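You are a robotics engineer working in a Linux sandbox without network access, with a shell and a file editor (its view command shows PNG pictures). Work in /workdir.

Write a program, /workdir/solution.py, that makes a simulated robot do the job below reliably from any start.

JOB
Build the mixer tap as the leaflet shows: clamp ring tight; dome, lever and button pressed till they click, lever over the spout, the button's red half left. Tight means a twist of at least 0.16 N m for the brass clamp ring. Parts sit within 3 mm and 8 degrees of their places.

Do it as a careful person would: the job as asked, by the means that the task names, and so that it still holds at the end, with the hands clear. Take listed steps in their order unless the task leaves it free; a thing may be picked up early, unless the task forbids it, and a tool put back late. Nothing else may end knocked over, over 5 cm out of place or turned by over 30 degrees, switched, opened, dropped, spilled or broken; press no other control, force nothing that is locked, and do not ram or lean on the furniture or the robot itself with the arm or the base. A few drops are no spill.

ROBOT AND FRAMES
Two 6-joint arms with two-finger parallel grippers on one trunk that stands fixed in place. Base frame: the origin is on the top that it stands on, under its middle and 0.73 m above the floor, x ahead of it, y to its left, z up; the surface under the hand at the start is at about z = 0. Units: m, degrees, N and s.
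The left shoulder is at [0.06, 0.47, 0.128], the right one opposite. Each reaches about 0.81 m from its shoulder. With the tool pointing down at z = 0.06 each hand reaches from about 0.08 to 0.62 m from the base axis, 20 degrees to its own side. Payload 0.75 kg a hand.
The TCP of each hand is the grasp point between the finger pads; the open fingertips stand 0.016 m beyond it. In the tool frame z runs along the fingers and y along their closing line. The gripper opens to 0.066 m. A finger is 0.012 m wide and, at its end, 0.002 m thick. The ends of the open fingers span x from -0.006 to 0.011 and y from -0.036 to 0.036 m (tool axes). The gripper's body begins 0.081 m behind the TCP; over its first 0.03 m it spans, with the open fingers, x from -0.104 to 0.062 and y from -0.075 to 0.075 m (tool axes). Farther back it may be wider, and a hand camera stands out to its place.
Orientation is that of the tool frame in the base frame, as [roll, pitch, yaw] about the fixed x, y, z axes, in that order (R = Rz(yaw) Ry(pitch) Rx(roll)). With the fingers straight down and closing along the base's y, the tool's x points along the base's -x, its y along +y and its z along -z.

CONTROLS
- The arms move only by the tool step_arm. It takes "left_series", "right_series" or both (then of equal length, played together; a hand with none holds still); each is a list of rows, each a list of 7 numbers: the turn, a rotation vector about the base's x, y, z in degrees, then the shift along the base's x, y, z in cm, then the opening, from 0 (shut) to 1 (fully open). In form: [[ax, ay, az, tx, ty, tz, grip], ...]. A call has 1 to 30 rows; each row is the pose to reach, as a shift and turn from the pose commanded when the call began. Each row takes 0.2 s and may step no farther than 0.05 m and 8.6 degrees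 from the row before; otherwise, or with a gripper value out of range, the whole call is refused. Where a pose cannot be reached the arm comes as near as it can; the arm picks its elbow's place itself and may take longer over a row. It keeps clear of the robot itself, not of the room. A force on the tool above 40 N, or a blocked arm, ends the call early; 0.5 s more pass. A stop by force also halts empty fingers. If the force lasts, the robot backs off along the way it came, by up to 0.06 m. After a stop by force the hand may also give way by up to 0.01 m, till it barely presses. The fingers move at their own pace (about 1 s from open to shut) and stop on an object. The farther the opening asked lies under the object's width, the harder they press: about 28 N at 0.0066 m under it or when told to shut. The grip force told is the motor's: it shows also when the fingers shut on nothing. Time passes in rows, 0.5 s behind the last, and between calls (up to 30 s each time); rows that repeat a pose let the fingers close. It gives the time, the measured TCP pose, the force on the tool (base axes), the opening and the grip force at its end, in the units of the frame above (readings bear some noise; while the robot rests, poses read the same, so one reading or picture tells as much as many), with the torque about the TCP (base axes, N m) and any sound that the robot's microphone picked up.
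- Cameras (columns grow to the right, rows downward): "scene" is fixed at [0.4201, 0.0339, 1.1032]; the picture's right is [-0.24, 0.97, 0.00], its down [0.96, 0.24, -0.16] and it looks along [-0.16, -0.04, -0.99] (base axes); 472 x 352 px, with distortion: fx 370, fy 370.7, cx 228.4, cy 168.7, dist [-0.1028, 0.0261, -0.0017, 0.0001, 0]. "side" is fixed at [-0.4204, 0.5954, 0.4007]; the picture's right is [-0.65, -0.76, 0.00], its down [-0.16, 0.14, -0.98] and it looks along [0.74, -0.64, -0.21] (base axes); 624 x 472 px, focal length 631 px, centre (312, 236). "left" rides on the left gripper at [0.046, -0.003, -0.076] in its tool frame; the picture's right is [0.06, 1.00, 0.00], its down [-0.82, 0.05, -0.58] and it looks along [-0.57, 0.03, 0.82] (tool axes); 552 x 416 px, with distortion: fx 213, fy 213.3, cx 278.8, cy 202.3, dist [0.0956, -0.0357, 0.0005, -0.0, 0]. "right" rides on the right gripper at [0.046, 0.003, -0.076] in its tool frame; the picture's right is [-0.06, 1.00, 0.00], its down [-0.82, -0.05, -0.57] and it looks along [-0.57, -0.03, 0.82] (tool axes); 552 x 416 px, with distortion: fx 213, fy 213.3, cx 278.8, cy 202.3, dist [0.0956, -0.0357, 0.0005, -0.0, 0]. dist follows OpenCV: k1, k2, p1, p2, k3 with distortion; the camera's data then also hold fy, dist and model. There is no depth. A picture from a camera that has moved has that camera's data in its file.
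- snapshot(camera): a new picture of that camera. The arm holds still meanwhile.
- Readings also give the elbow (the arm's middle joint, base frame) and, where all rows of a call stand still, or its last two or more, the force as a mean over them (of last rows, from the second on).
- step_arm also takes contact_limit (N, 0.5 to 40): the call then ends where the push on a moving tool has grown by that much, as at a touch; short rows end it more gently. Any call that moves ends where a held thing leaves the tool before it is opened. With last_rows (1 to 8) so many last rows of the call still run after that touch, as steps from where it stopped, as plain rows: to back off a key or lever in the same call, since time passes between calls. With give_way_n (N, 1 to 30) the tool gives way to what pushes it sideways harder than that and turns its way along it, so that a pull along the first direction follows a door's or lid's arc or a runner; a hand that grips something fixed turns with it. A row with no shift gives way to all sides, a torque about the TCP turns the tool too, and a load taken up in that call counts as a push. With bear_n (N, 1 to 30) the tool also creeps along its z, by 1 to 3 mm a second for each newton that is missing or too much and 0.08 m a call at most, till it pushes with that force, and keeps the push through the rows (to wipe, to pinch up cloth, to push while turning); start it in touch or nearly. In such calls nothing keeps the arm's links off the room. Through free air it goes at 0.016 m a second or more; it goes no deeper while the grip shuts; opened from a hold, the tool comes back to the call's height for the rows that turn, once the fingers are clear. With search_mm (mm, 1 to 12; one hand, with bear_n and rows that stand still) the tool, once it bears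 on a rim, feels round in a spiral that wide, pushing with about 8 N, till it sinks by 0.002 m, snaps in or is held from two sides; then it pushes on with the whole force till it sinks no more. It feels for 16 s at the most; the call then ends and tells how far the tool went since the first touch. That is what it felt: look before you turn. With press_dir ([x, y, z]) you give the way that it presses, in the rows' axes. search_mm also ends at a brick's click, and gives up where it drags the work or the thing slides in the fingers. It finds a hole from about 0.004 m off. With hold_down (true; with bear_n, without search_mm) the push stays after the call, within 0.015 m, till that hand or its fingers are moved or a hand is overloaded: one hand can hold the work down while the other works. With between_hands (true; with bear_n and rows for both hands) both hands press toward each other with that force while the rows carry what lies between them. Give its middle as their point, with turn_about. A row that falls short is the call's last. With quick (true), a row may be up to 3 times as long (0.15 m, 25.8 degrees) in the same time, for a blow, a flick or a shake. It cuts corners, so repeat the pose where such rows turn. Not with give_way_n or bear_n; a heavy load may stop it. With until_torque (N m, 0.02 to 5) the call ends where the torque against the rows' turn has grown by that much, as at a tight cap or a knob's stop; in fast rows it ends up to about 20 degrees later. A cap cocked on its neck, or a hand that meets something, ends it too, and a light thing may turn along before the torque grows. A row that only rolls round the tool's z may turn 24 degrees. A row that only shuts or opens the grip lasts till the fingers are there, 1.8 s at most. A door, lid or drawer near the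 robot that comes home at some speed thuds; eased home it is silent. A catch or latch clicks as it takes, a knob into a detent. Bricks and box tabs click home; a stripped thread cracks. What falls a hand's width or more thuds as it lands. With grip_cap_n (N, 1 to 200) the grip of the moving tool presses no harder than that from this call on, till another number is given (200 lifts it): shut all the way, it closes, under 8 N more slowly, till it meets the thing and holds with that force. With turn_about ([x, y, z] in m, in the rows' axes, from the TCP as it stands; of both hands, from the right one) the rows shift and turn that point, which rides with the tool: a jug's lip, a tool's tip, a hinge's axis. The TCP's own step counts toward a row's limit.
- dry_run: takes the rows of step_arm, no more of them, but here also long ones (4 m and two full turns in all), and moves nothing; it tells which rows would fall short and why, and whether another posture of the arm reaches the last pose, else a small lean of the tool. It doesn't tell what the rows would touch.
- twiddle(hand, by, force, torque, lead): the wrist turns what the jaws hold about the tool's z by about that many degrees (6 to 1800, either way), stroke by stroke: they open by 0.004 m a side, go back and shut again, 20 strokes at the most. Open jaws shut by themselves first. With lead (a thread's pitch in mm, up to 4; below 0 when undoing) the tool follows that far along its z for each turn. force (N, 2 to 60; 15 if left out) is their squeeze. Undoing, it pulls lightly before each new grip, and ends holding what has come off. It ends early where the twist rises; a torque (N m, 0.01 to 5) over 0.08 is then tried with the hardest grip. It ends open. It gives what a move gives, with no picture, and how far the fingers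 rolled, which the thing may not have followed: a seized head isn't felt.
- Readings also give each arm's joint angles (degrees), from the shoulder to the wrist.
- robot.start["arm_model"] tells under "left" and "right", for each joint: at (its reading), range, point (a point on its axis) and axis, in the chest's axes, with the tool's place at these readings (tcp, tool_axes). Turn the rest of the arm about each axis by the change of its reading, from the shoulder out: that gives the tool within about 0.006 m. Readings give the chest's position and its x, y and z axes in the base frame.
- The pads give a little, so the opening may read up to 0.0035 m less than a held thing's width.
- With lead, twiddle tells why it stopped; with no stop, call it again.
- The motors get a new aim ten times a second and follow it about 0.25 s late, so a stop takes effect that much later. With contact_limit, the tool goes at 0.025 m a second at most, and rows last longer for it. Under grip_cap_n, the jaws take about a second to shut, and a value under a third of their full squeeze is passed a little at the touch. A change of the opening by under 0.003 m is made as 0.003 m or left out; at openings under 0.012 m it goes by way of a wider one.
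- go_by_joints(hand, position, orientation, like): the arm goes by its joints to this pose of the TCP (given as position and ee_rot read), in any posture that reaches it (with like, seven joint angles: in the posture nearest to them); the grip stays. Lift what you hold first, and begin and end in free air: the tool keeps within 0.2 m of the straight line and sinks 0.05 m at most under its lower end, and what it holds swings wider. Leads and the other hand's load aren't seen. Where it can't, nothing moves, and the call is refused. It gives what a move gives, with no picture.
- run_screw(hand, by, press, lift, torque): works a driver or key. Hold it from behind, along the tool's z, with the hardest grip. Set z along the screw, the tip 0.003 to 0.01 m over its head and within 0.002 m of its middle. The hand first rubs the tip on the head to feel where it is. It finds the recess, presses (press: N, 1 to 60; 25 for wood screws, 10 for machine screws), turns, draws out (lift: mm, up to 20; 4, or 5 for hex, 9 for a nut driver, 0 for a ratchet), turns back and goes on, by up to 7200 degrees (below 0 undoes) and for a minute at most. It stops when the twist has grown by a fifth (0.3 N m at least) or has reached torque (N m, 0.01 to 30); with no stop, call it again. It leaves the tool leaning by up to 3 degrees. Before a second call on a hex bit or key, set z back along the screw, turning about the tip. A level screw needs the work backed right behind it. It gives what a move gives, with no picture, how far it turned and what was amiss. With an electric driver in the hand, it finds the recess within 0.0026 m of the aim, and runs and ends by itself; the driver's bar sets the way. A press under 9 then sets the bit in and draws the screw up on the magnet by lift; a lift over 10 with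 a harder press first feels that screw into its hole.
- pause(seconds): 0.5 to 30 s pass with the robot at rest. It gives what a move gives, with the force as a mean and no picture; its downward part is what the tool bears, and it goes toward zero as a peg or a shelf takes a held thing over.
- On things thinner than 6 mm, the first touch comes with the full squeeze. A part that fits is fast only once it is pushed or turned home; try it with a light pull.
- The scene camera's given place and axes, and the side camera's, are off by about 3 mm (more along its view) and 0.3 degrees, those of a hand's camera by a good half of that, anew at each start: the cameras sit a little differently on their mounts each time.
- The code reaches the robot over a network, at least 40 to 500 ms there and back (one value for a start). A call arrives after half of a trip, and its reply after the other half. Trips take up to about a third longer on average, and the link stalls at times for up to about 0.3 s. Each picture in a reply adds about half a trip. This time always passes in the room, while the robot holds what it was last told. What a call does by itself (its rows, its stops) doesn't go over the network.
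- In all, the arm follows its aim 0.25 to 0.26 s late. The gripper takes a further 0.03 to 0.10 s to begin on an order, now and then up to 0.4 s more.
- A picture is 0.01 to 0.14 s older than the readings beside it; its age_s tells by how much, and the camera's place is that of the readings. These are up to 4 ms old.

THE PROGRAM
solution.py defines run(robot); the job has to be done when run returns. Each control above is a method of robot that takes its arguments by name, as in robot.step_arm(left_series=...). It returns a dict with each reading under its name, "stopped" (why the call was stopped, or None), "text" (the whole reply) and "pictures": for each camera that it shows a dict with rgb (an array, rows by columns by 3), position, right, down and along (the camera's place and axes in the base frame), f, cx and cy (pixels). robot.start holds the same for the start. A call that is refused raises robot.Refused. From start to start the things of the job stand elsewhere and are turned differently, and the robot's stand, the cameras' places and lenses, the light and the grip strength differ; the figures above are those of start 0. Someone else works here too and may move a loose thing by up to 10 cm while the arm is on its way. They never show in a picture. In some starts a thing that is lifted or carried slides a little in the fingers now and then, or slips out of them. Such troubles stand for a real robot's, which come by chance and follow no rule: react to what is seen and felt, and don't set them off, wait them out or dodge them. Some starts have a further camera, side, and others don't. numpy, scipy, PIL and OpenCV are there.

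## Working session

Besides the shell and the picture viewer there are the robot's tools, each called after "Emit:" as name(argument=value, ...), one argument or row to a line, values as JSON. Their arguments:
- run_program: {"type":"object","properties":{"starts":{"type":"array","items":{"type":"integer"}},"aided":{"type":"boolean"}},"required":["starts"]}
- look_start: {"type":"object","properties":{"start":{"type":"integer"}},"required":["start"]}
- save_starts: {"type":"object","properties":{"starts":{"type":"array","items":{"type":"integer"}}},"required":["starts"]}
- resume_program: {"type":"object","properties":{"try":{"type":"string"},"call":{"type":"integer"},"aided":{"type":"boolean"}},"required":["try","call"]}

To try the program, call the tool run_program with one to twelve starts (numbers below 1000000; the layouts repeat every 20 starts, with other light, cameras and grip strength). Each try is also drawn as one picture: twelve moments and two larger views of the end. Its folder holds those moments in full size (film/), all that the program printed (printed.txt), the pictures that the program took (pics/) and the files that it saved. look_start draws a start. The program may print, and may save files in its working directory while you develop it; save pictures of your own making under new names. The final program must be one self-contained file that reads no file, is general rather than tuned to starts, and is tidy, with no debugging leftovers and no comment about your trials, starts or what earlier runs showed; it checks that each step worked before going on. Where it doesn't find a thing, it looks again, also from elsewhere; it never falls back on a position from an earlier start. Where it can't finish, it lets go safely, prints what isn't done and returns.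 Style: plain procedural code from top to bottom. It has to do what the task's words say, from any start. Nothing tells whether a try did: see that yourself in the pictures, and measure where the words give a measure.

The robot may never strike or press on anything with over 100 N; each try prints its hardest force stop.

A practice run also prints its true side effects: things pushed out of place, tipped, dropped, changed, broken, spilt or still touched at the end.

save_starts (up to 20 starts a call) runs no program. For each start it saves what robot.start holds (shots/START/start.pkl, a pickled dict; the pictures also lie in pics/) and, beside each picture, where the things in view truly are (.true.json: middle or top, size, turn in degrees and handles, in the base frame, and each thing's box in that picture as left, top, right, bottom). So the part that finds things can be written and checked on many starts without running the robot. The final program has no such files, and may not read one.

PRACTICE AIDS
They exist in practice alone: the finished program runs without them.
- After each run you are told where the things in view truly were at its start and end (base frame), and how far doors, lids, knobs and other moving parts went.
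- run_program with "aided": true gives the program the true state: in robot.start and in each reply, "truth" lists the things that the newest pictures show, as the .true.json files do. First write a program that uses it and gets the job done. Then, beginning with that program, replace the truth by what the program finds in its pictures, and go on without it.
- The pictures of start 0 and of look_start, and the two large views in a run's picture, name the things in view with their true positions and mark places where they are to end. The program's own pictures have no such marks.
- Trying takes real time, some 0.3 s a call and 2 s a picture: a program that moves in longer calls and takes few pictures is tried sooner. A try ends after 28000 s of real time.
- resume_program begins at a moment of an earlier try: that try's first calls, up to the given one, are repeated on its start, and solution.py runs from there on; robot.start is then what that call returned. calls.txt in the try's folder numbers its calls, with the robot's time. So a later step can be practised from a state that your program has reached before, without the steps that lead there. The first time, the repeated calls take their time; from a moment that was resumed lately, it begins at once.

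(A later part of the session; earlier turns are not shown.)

View /workdir/v/inner_382.png

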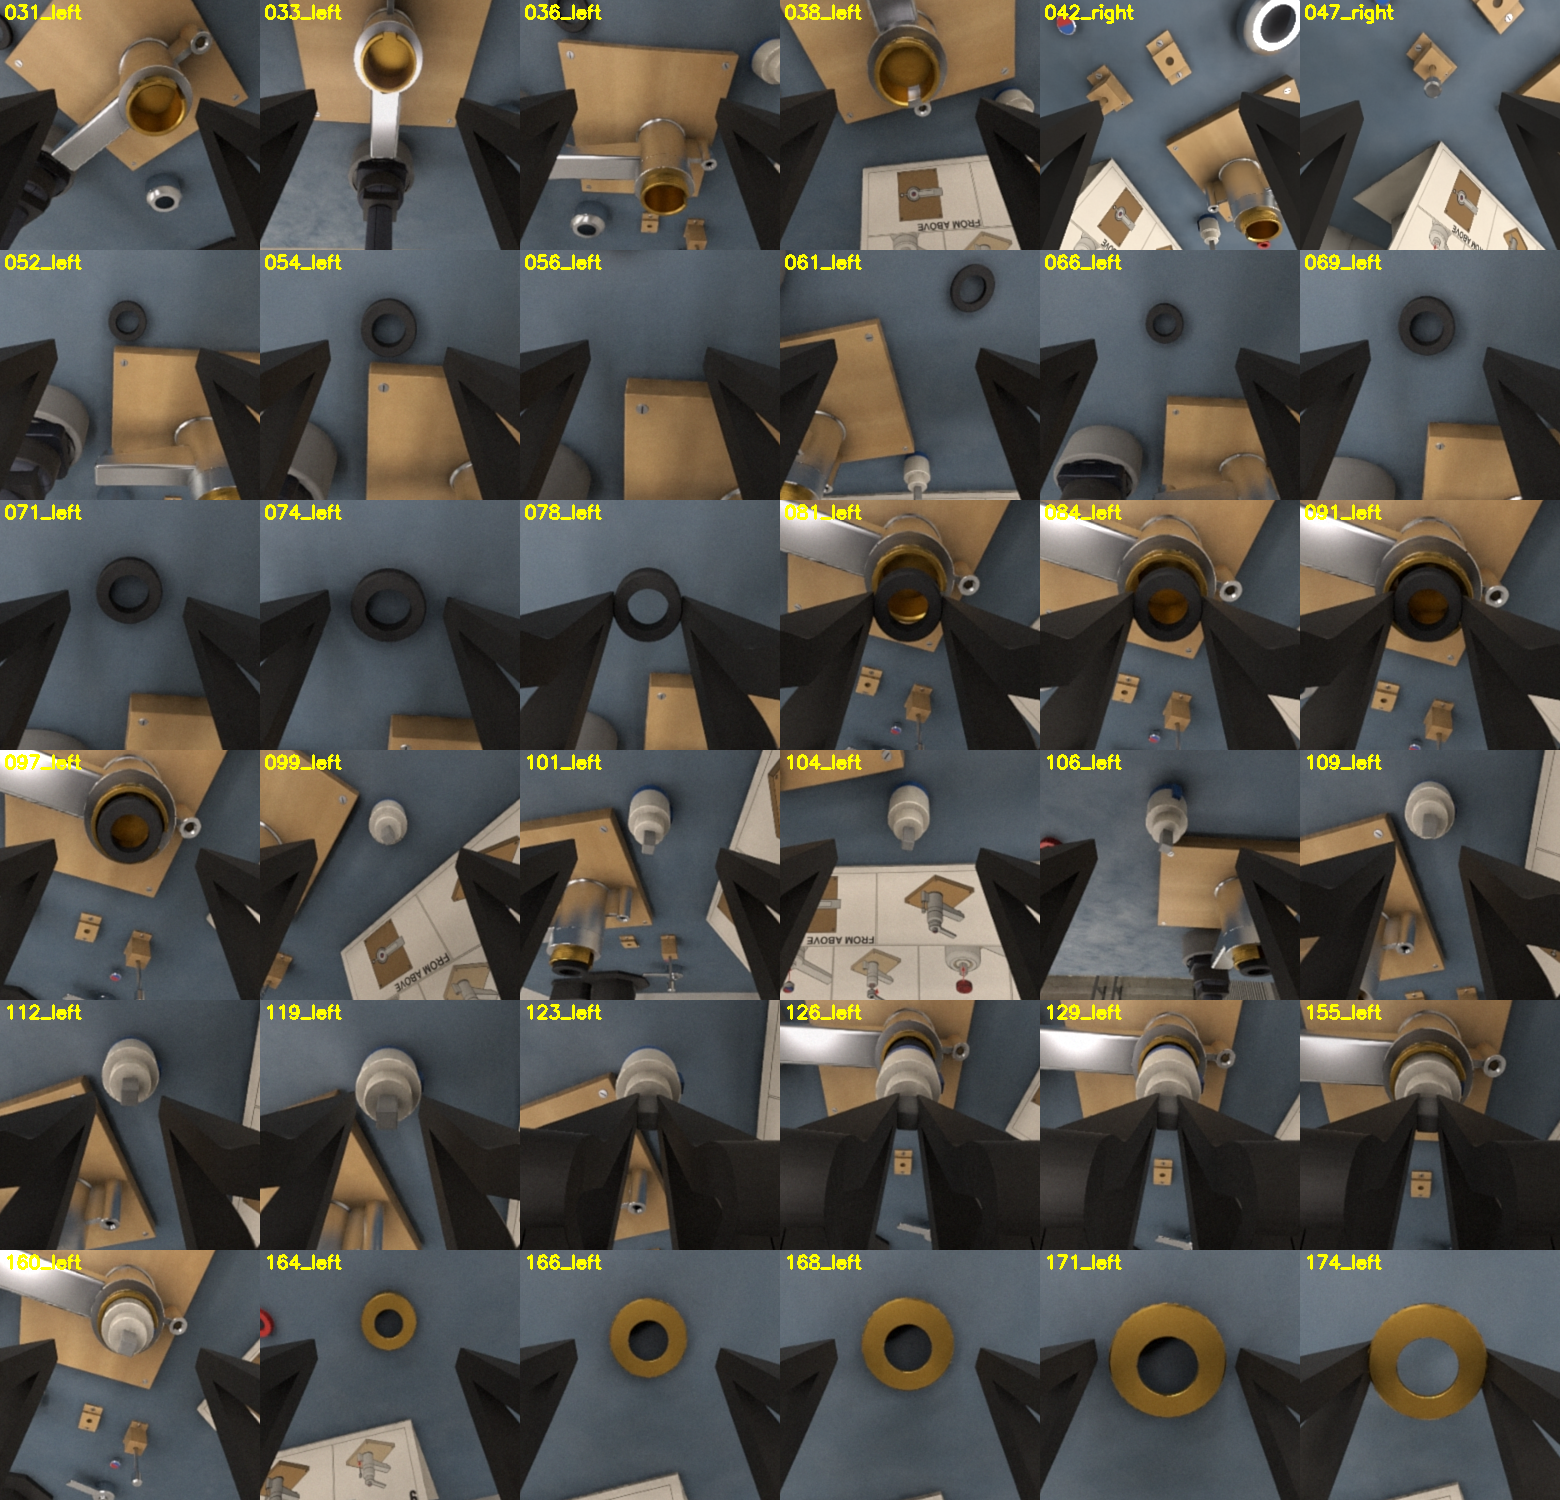

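View /workdir/v/inner_384.png

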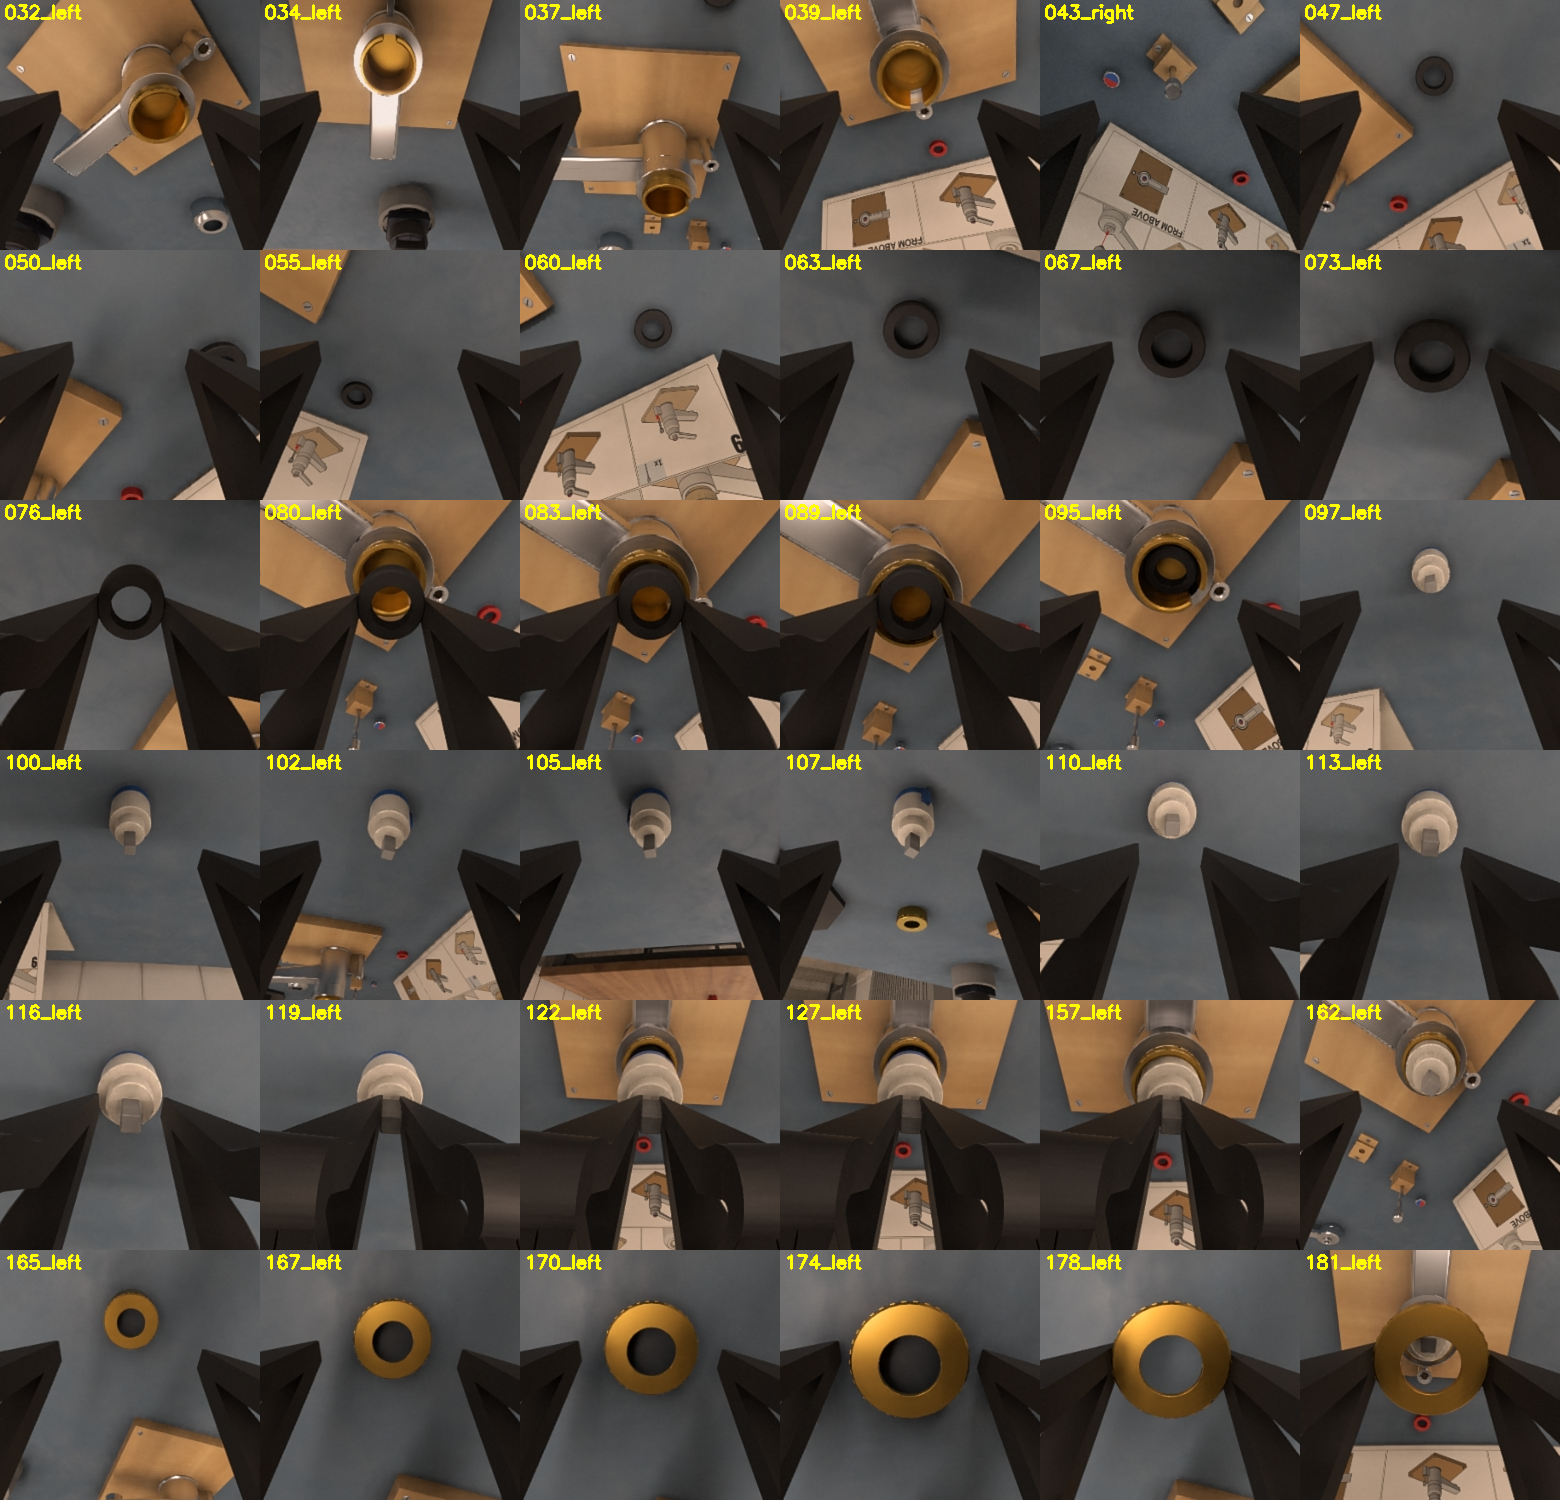

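```bash
cd /workdir && cat > t49.py <<'E'
import glob, numpy as np, cv2
d='runs/062_start382/pics/'
def crop(n,cx,cy,r):
    im=cv2.imread(d+n+'_left.png')
    t=cv2.getRectSubPix(im,(2*r,2*r),(cx,cy))
    t=cv2.resize(t,(500,500),interpolation=cv2.INTER_CUBIC)
    t=(255*(t/255.)**0.7).astype('u1')
    cv2.putText(t,n,(4,22),0,.8,(0,255,255),2); return t
a=[crop('097',280,135,70),crop('101',218,265,60),crop('126',280,115,60),crop('129',280,120,60),crop('155',280,120,60),crop('160',280,150,150)]
cv2.imwrite('v/seal_382.png',np.vstack([np.hstack(a[:3]),np.hstack(a[3:])]))
E
python t49.py; grep -n "^def " solution.py | sed -n 1,200p; grep -n -i "seal" solution.py
```

```text
25:def shift(x=0.0, y=0.0, z=0.0):
31:def turn(vector):
37:def spin(angle):
41:def inverse(pose):
45:def apply(pose, points):
49:def nudged(pose, step):
56:def difference(pose, start):
62:def wrapped(angle, period=2 * np.pi):
66:def heading(pose):
71:def tilt(pose):
75:def raised(pose, rise):
79:def at_height(pose, height):
83:def apart(pose, other):
87:def hand_down(point, yaw):
103:def new_arm(robot, name, tap):
123:def take_readings(arm, reply):
135:def forward(arm, joints):
148:def solve_joints(arm, pose, joints):
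160:def reach_out(joints):
165:def joint_error(joints, fix):
170:def sag(joints):
175:def footing(arm, fix):
180:def true_pose(arm, read=None, joints=None, fix=None):
189:def to_wrist(arm, pose):
193:def bearing(arm, point):
198:def joints_for(arm, pose, margin=2 * DEG):
215:def play_rows(arm, steps, **options):
229:def fine_joints(arm):
235:def way_between(arm, first, last, count):
249:def drive(arm, goal, pace=0.022, load=0.0, **options):
275:def move(arm, pose, pace, load=0.0):
282:def ease_off(arm):
295:def set_grip(arm, width, **options):
302:def stated_pose(picture):
309:def as_view(picture):
316:def camera_pose(arm, view, fix):
320:def hand_view(arm, picture):
327:def place_view(arm, view, pose=None):
332:def look(arm):
336:def project(view, points, pose=None):
349:def sample(image, pixels):
356:def edge_normals(view, points, tangents, pose=None):
363:def profiles(image, pixels, normals, reach):
371:def peaks(offsets, strength):
378:def robust_step(slopes, errors, noise, reach, prior, so_far):
388:def segment(a, b, count):
400:def board_outline(eye):
409:def warmth(rgb):
413:def fit_board(view, guess, doubt):
446:def camera_at_tap(arm, view, fix):
454:def learn(arm, slopes, information, pull):
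460:def sight_board(arm, view):
477:def finger_corners(width):
481:def sight_fingers(arm, view):
504:def behind_fingers(view, pixels):
523:def slab_corners(slab):
528:def shape(profile, slabs=(), lines=(), rests=((90, 0),), hole=ANY, fluke=0.16):
595:def hidden_by(model, eye, points):
609:def visible_edges(view, model, pose):
629:def edge_strength(view, pixels, normals, reach):
636:def leeway(shifts, turns, frame=np.eye(4)):
641:def fit_part(view, model, guess, spread, pivot=0.0):
671:def best_fit(view, model, guess, spread, other_guesses, wider, pivot=0.0):
683:def slopes_at(arm, point):
691:def settle(arm, goal, held=np.eye(4), near=0.6 * MM, level=1.2 * MM, tries=8):
708:def dip(arm, depth):
719:def sink(arm, goal, force):
741:def block(frame, x, y, half_x, half_y, rounding, top):
746:def robot_blocks(arms, base=np.eye(4)):
754:def tap_blocks(tap):
761:def obstacles(room, without=None):
772:def outline_blocks(model, pose):
782:def gaps(blocks, balls):
792:def hand_balls(width):
804:def forearm_balls(arm, joints, pose):
811:def carried(balls, pose):
815:def strain(arm, blocks, balls, pose, rise):
834:def easiest(room, without, widths, grips, source, goals, arms=None):
856:def within_reach(arm, pose):
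866:def drawn_in(arm, pose):
874:def travel(room, arm, pose, without=None):
883:def go_round(room, arm, pose, without=None):
914:def park(room, arm):
931:def tints(view):
944:def ramp(values, none, full):
948:def colours_in(view):
971:def cleared(room, view, others=()):
985:def share_of(view, colour, points):
990:def ground_grid(frame, half, cell):
995:def stencil(model, pose, eye, centre, cell):
1020:def likeness(view, model, pose, reach=0.0, margin=True):
1045:def shifted_to_match(view, name, pose, reach, margin=True):
1051:def find_patch(view, evidence, height, inner, outer):
1069:def find_tap(view):
1084:def find_leaflet(view):
1092:def ground_at(room, points):
1097:def on_even_ground(room, name, pose):
1105:def rest_poses(name, rests=UPRIGHT, step=15):
1116:def lowest(name, pose):
1120:def highest(name, pose):
1124:def middle_of(name, pose):
1128:def best_match(room, view, name, poses, point, reach):
1143:def best_matches(room, view, name, rest, point):
1155:def sightings(room, view, name, rests=UPRIGHT):
1167:def find_stands(view):
1183:def red_side(view, name, pose):
1196:def lug_signs(view, pose, yaws):
1210:def part(model, sure, pad, width, squeeze, over, gate, inside, release, seat, yaw=None, x=0.0, press=None):
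1245:def grips_for(name, height, width, leans, yaws=ALL_ROUND):
1258:def seat_of(room, name, height="seat"):
1263:def turning_of(name):
1270:def look_at(room, point, distance=0.12, leans=(0, 18, 35), sides=ALL_ROUND):
1286:def look_at_tap(arm):
1293:def look_from_above(room):
1303:def calibrate(room, arm):
1317:def survey(room):
1344:def refine(room, view, name, pose):
1354:def sight_part(room, view, name, before):
1367:def fallen_rests(room, name):
1372:def weigh_up(room, view, name, matches):
1384:def note_neighbours(room, view, name, point):
1398:def inspect(room, name, point):
1417:def in_stand(room, view, pose):
1422:def leads(room, name, last):
1443:def locate(room, name):
1468:def find_lug(room, pose):
1483:def perches(room, view, name):
1494:def sight_in_tube(room):
1503:def sight_on_tap(room, name):
1531:def take(room, arm, name, grip, width, opening):
1563:def check_held(arm):
1568:def held_pose(arm):
1572:def sight_held(arm, view):
1589:def line_up(room, arm, goal):
1610:def put_on(room, arm, goal):
1637:def let_go(room, arm):
1648:def free_places(room, name, pose, count=14):
1661:def put_down(room, arm, goal):
1668:def lying_poses(name, across):
1675:def spare_place(room, arm):
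1687:def level_grips(name, pose, height, width, leans, slant):
1696:def easiest_way(room, name, widths, grips, plain, goals):
1713:def choose_way(room, name, height, width, goals):
1738:def set_upright(room, name):
1752:def bring(room, name):
1769:def press_home(room, name):
1795:def centre_lever(room):
1812:def straighten(room):
1844:def screw_down(room):
1875:def recover(room):
1900:def is_placed(room, name, pose):
1910:def fasten(room, name):
1926:def advance(room, name, near_tap):
1946:def fit(room, name):
1969:def withdraw(room):
1981:def run(robot):
1:"""Builds the mixer tap: seal, cartridge, clamp ring, dome, limiter ring, lever, button, rod.
572:SEAL = shape([(10.3, 0, DARK, 1), (16.7, 0, DARK, 1), (16.7, 8, DARK, 1), (10.3, 8, DARK, 1)], fluke=0.5)
1223:    "foot seal": part(SEAL, 0.62, 7, 34, 6, 112, 112, 113, 108, 82),
1337:    for name in ("clamp ring", "limiter ring", "dome", "lever", "cartridge", "foot seal", "button"):
1508:    resting = at_height(seat, spec["release"]) if name in ("foot seal", "clamp ring") else seat
1513:    beyond_doubt = 0.27 if name == "foot seal" else 0.55
1524:        if name == "foot seal" and share_of(view, DARK, ground_grid(seat_of(room, name, "gate"), 0.012, 0.001)) > 0.15:
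1903:    if name == "foot seal":   # the cartridge pushes it down the bore
```

View /workdir/v/seal_382.png

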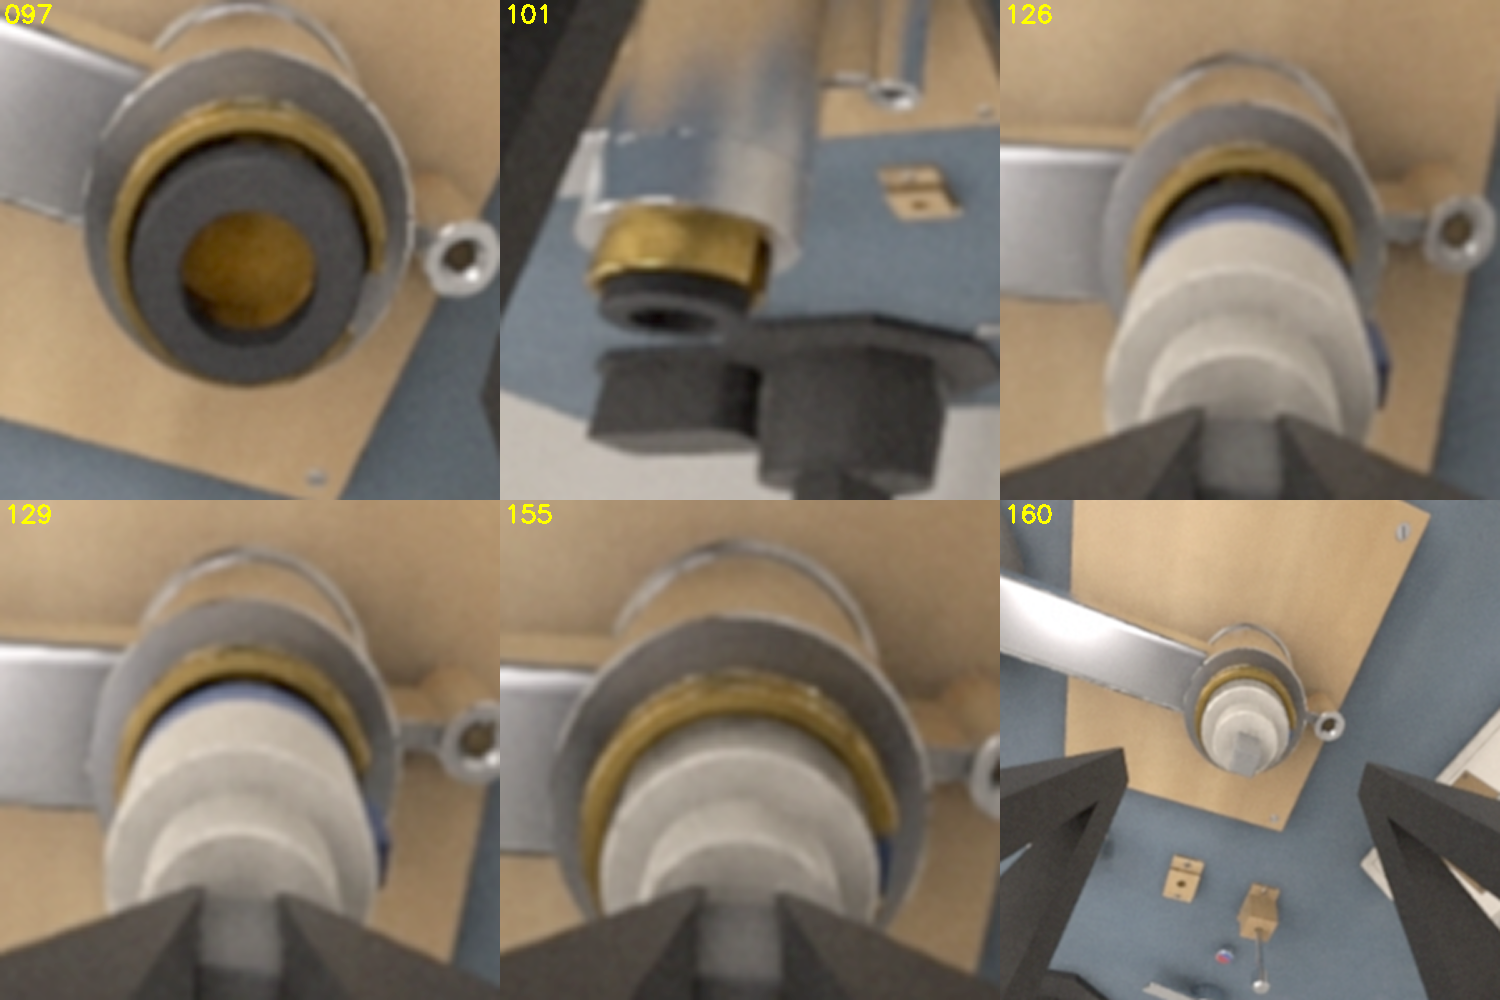

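View /workdir/runs/062_start382/film.png

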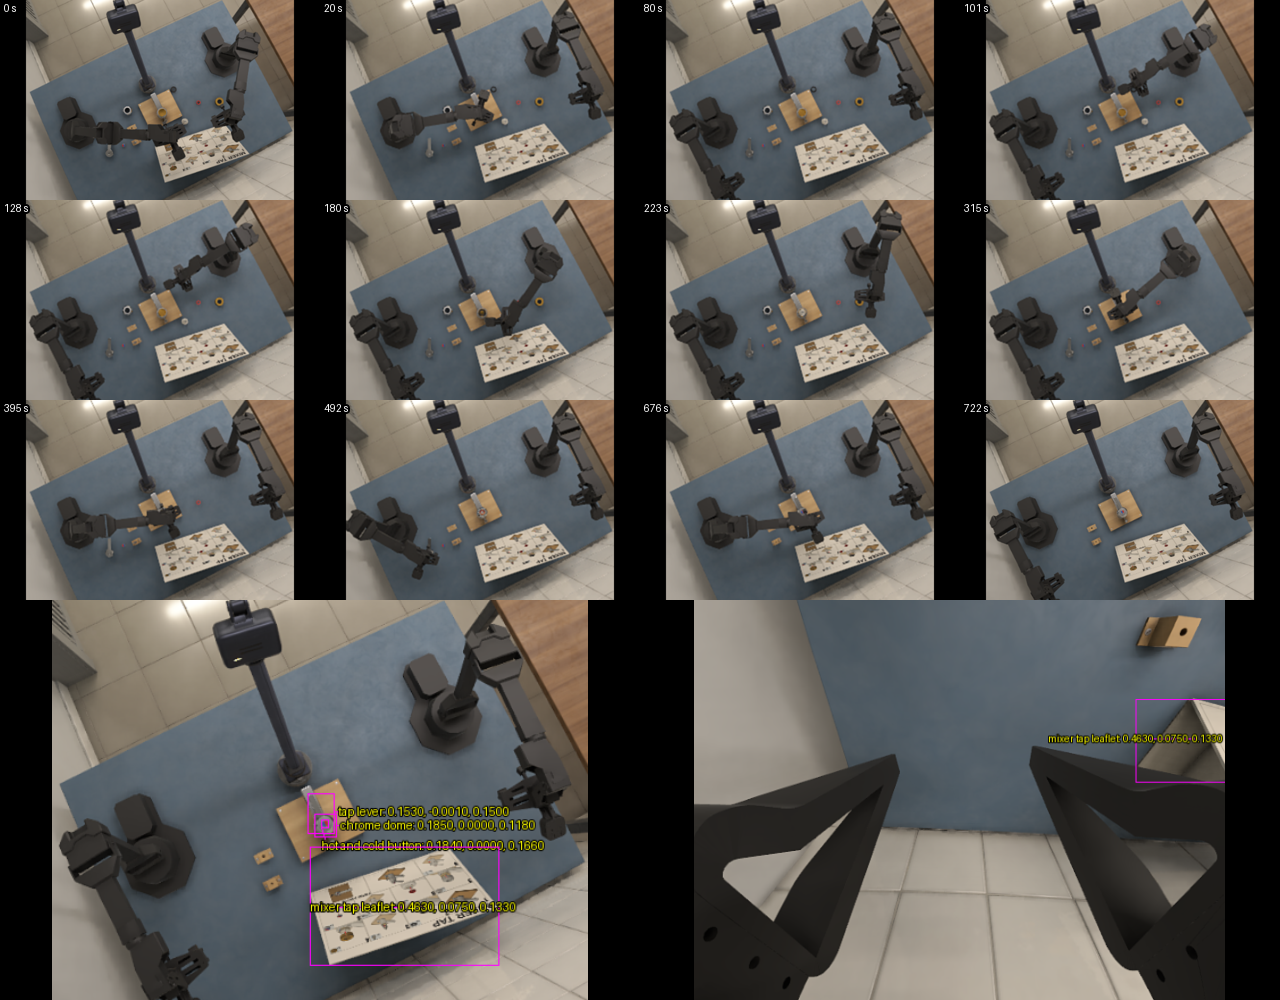

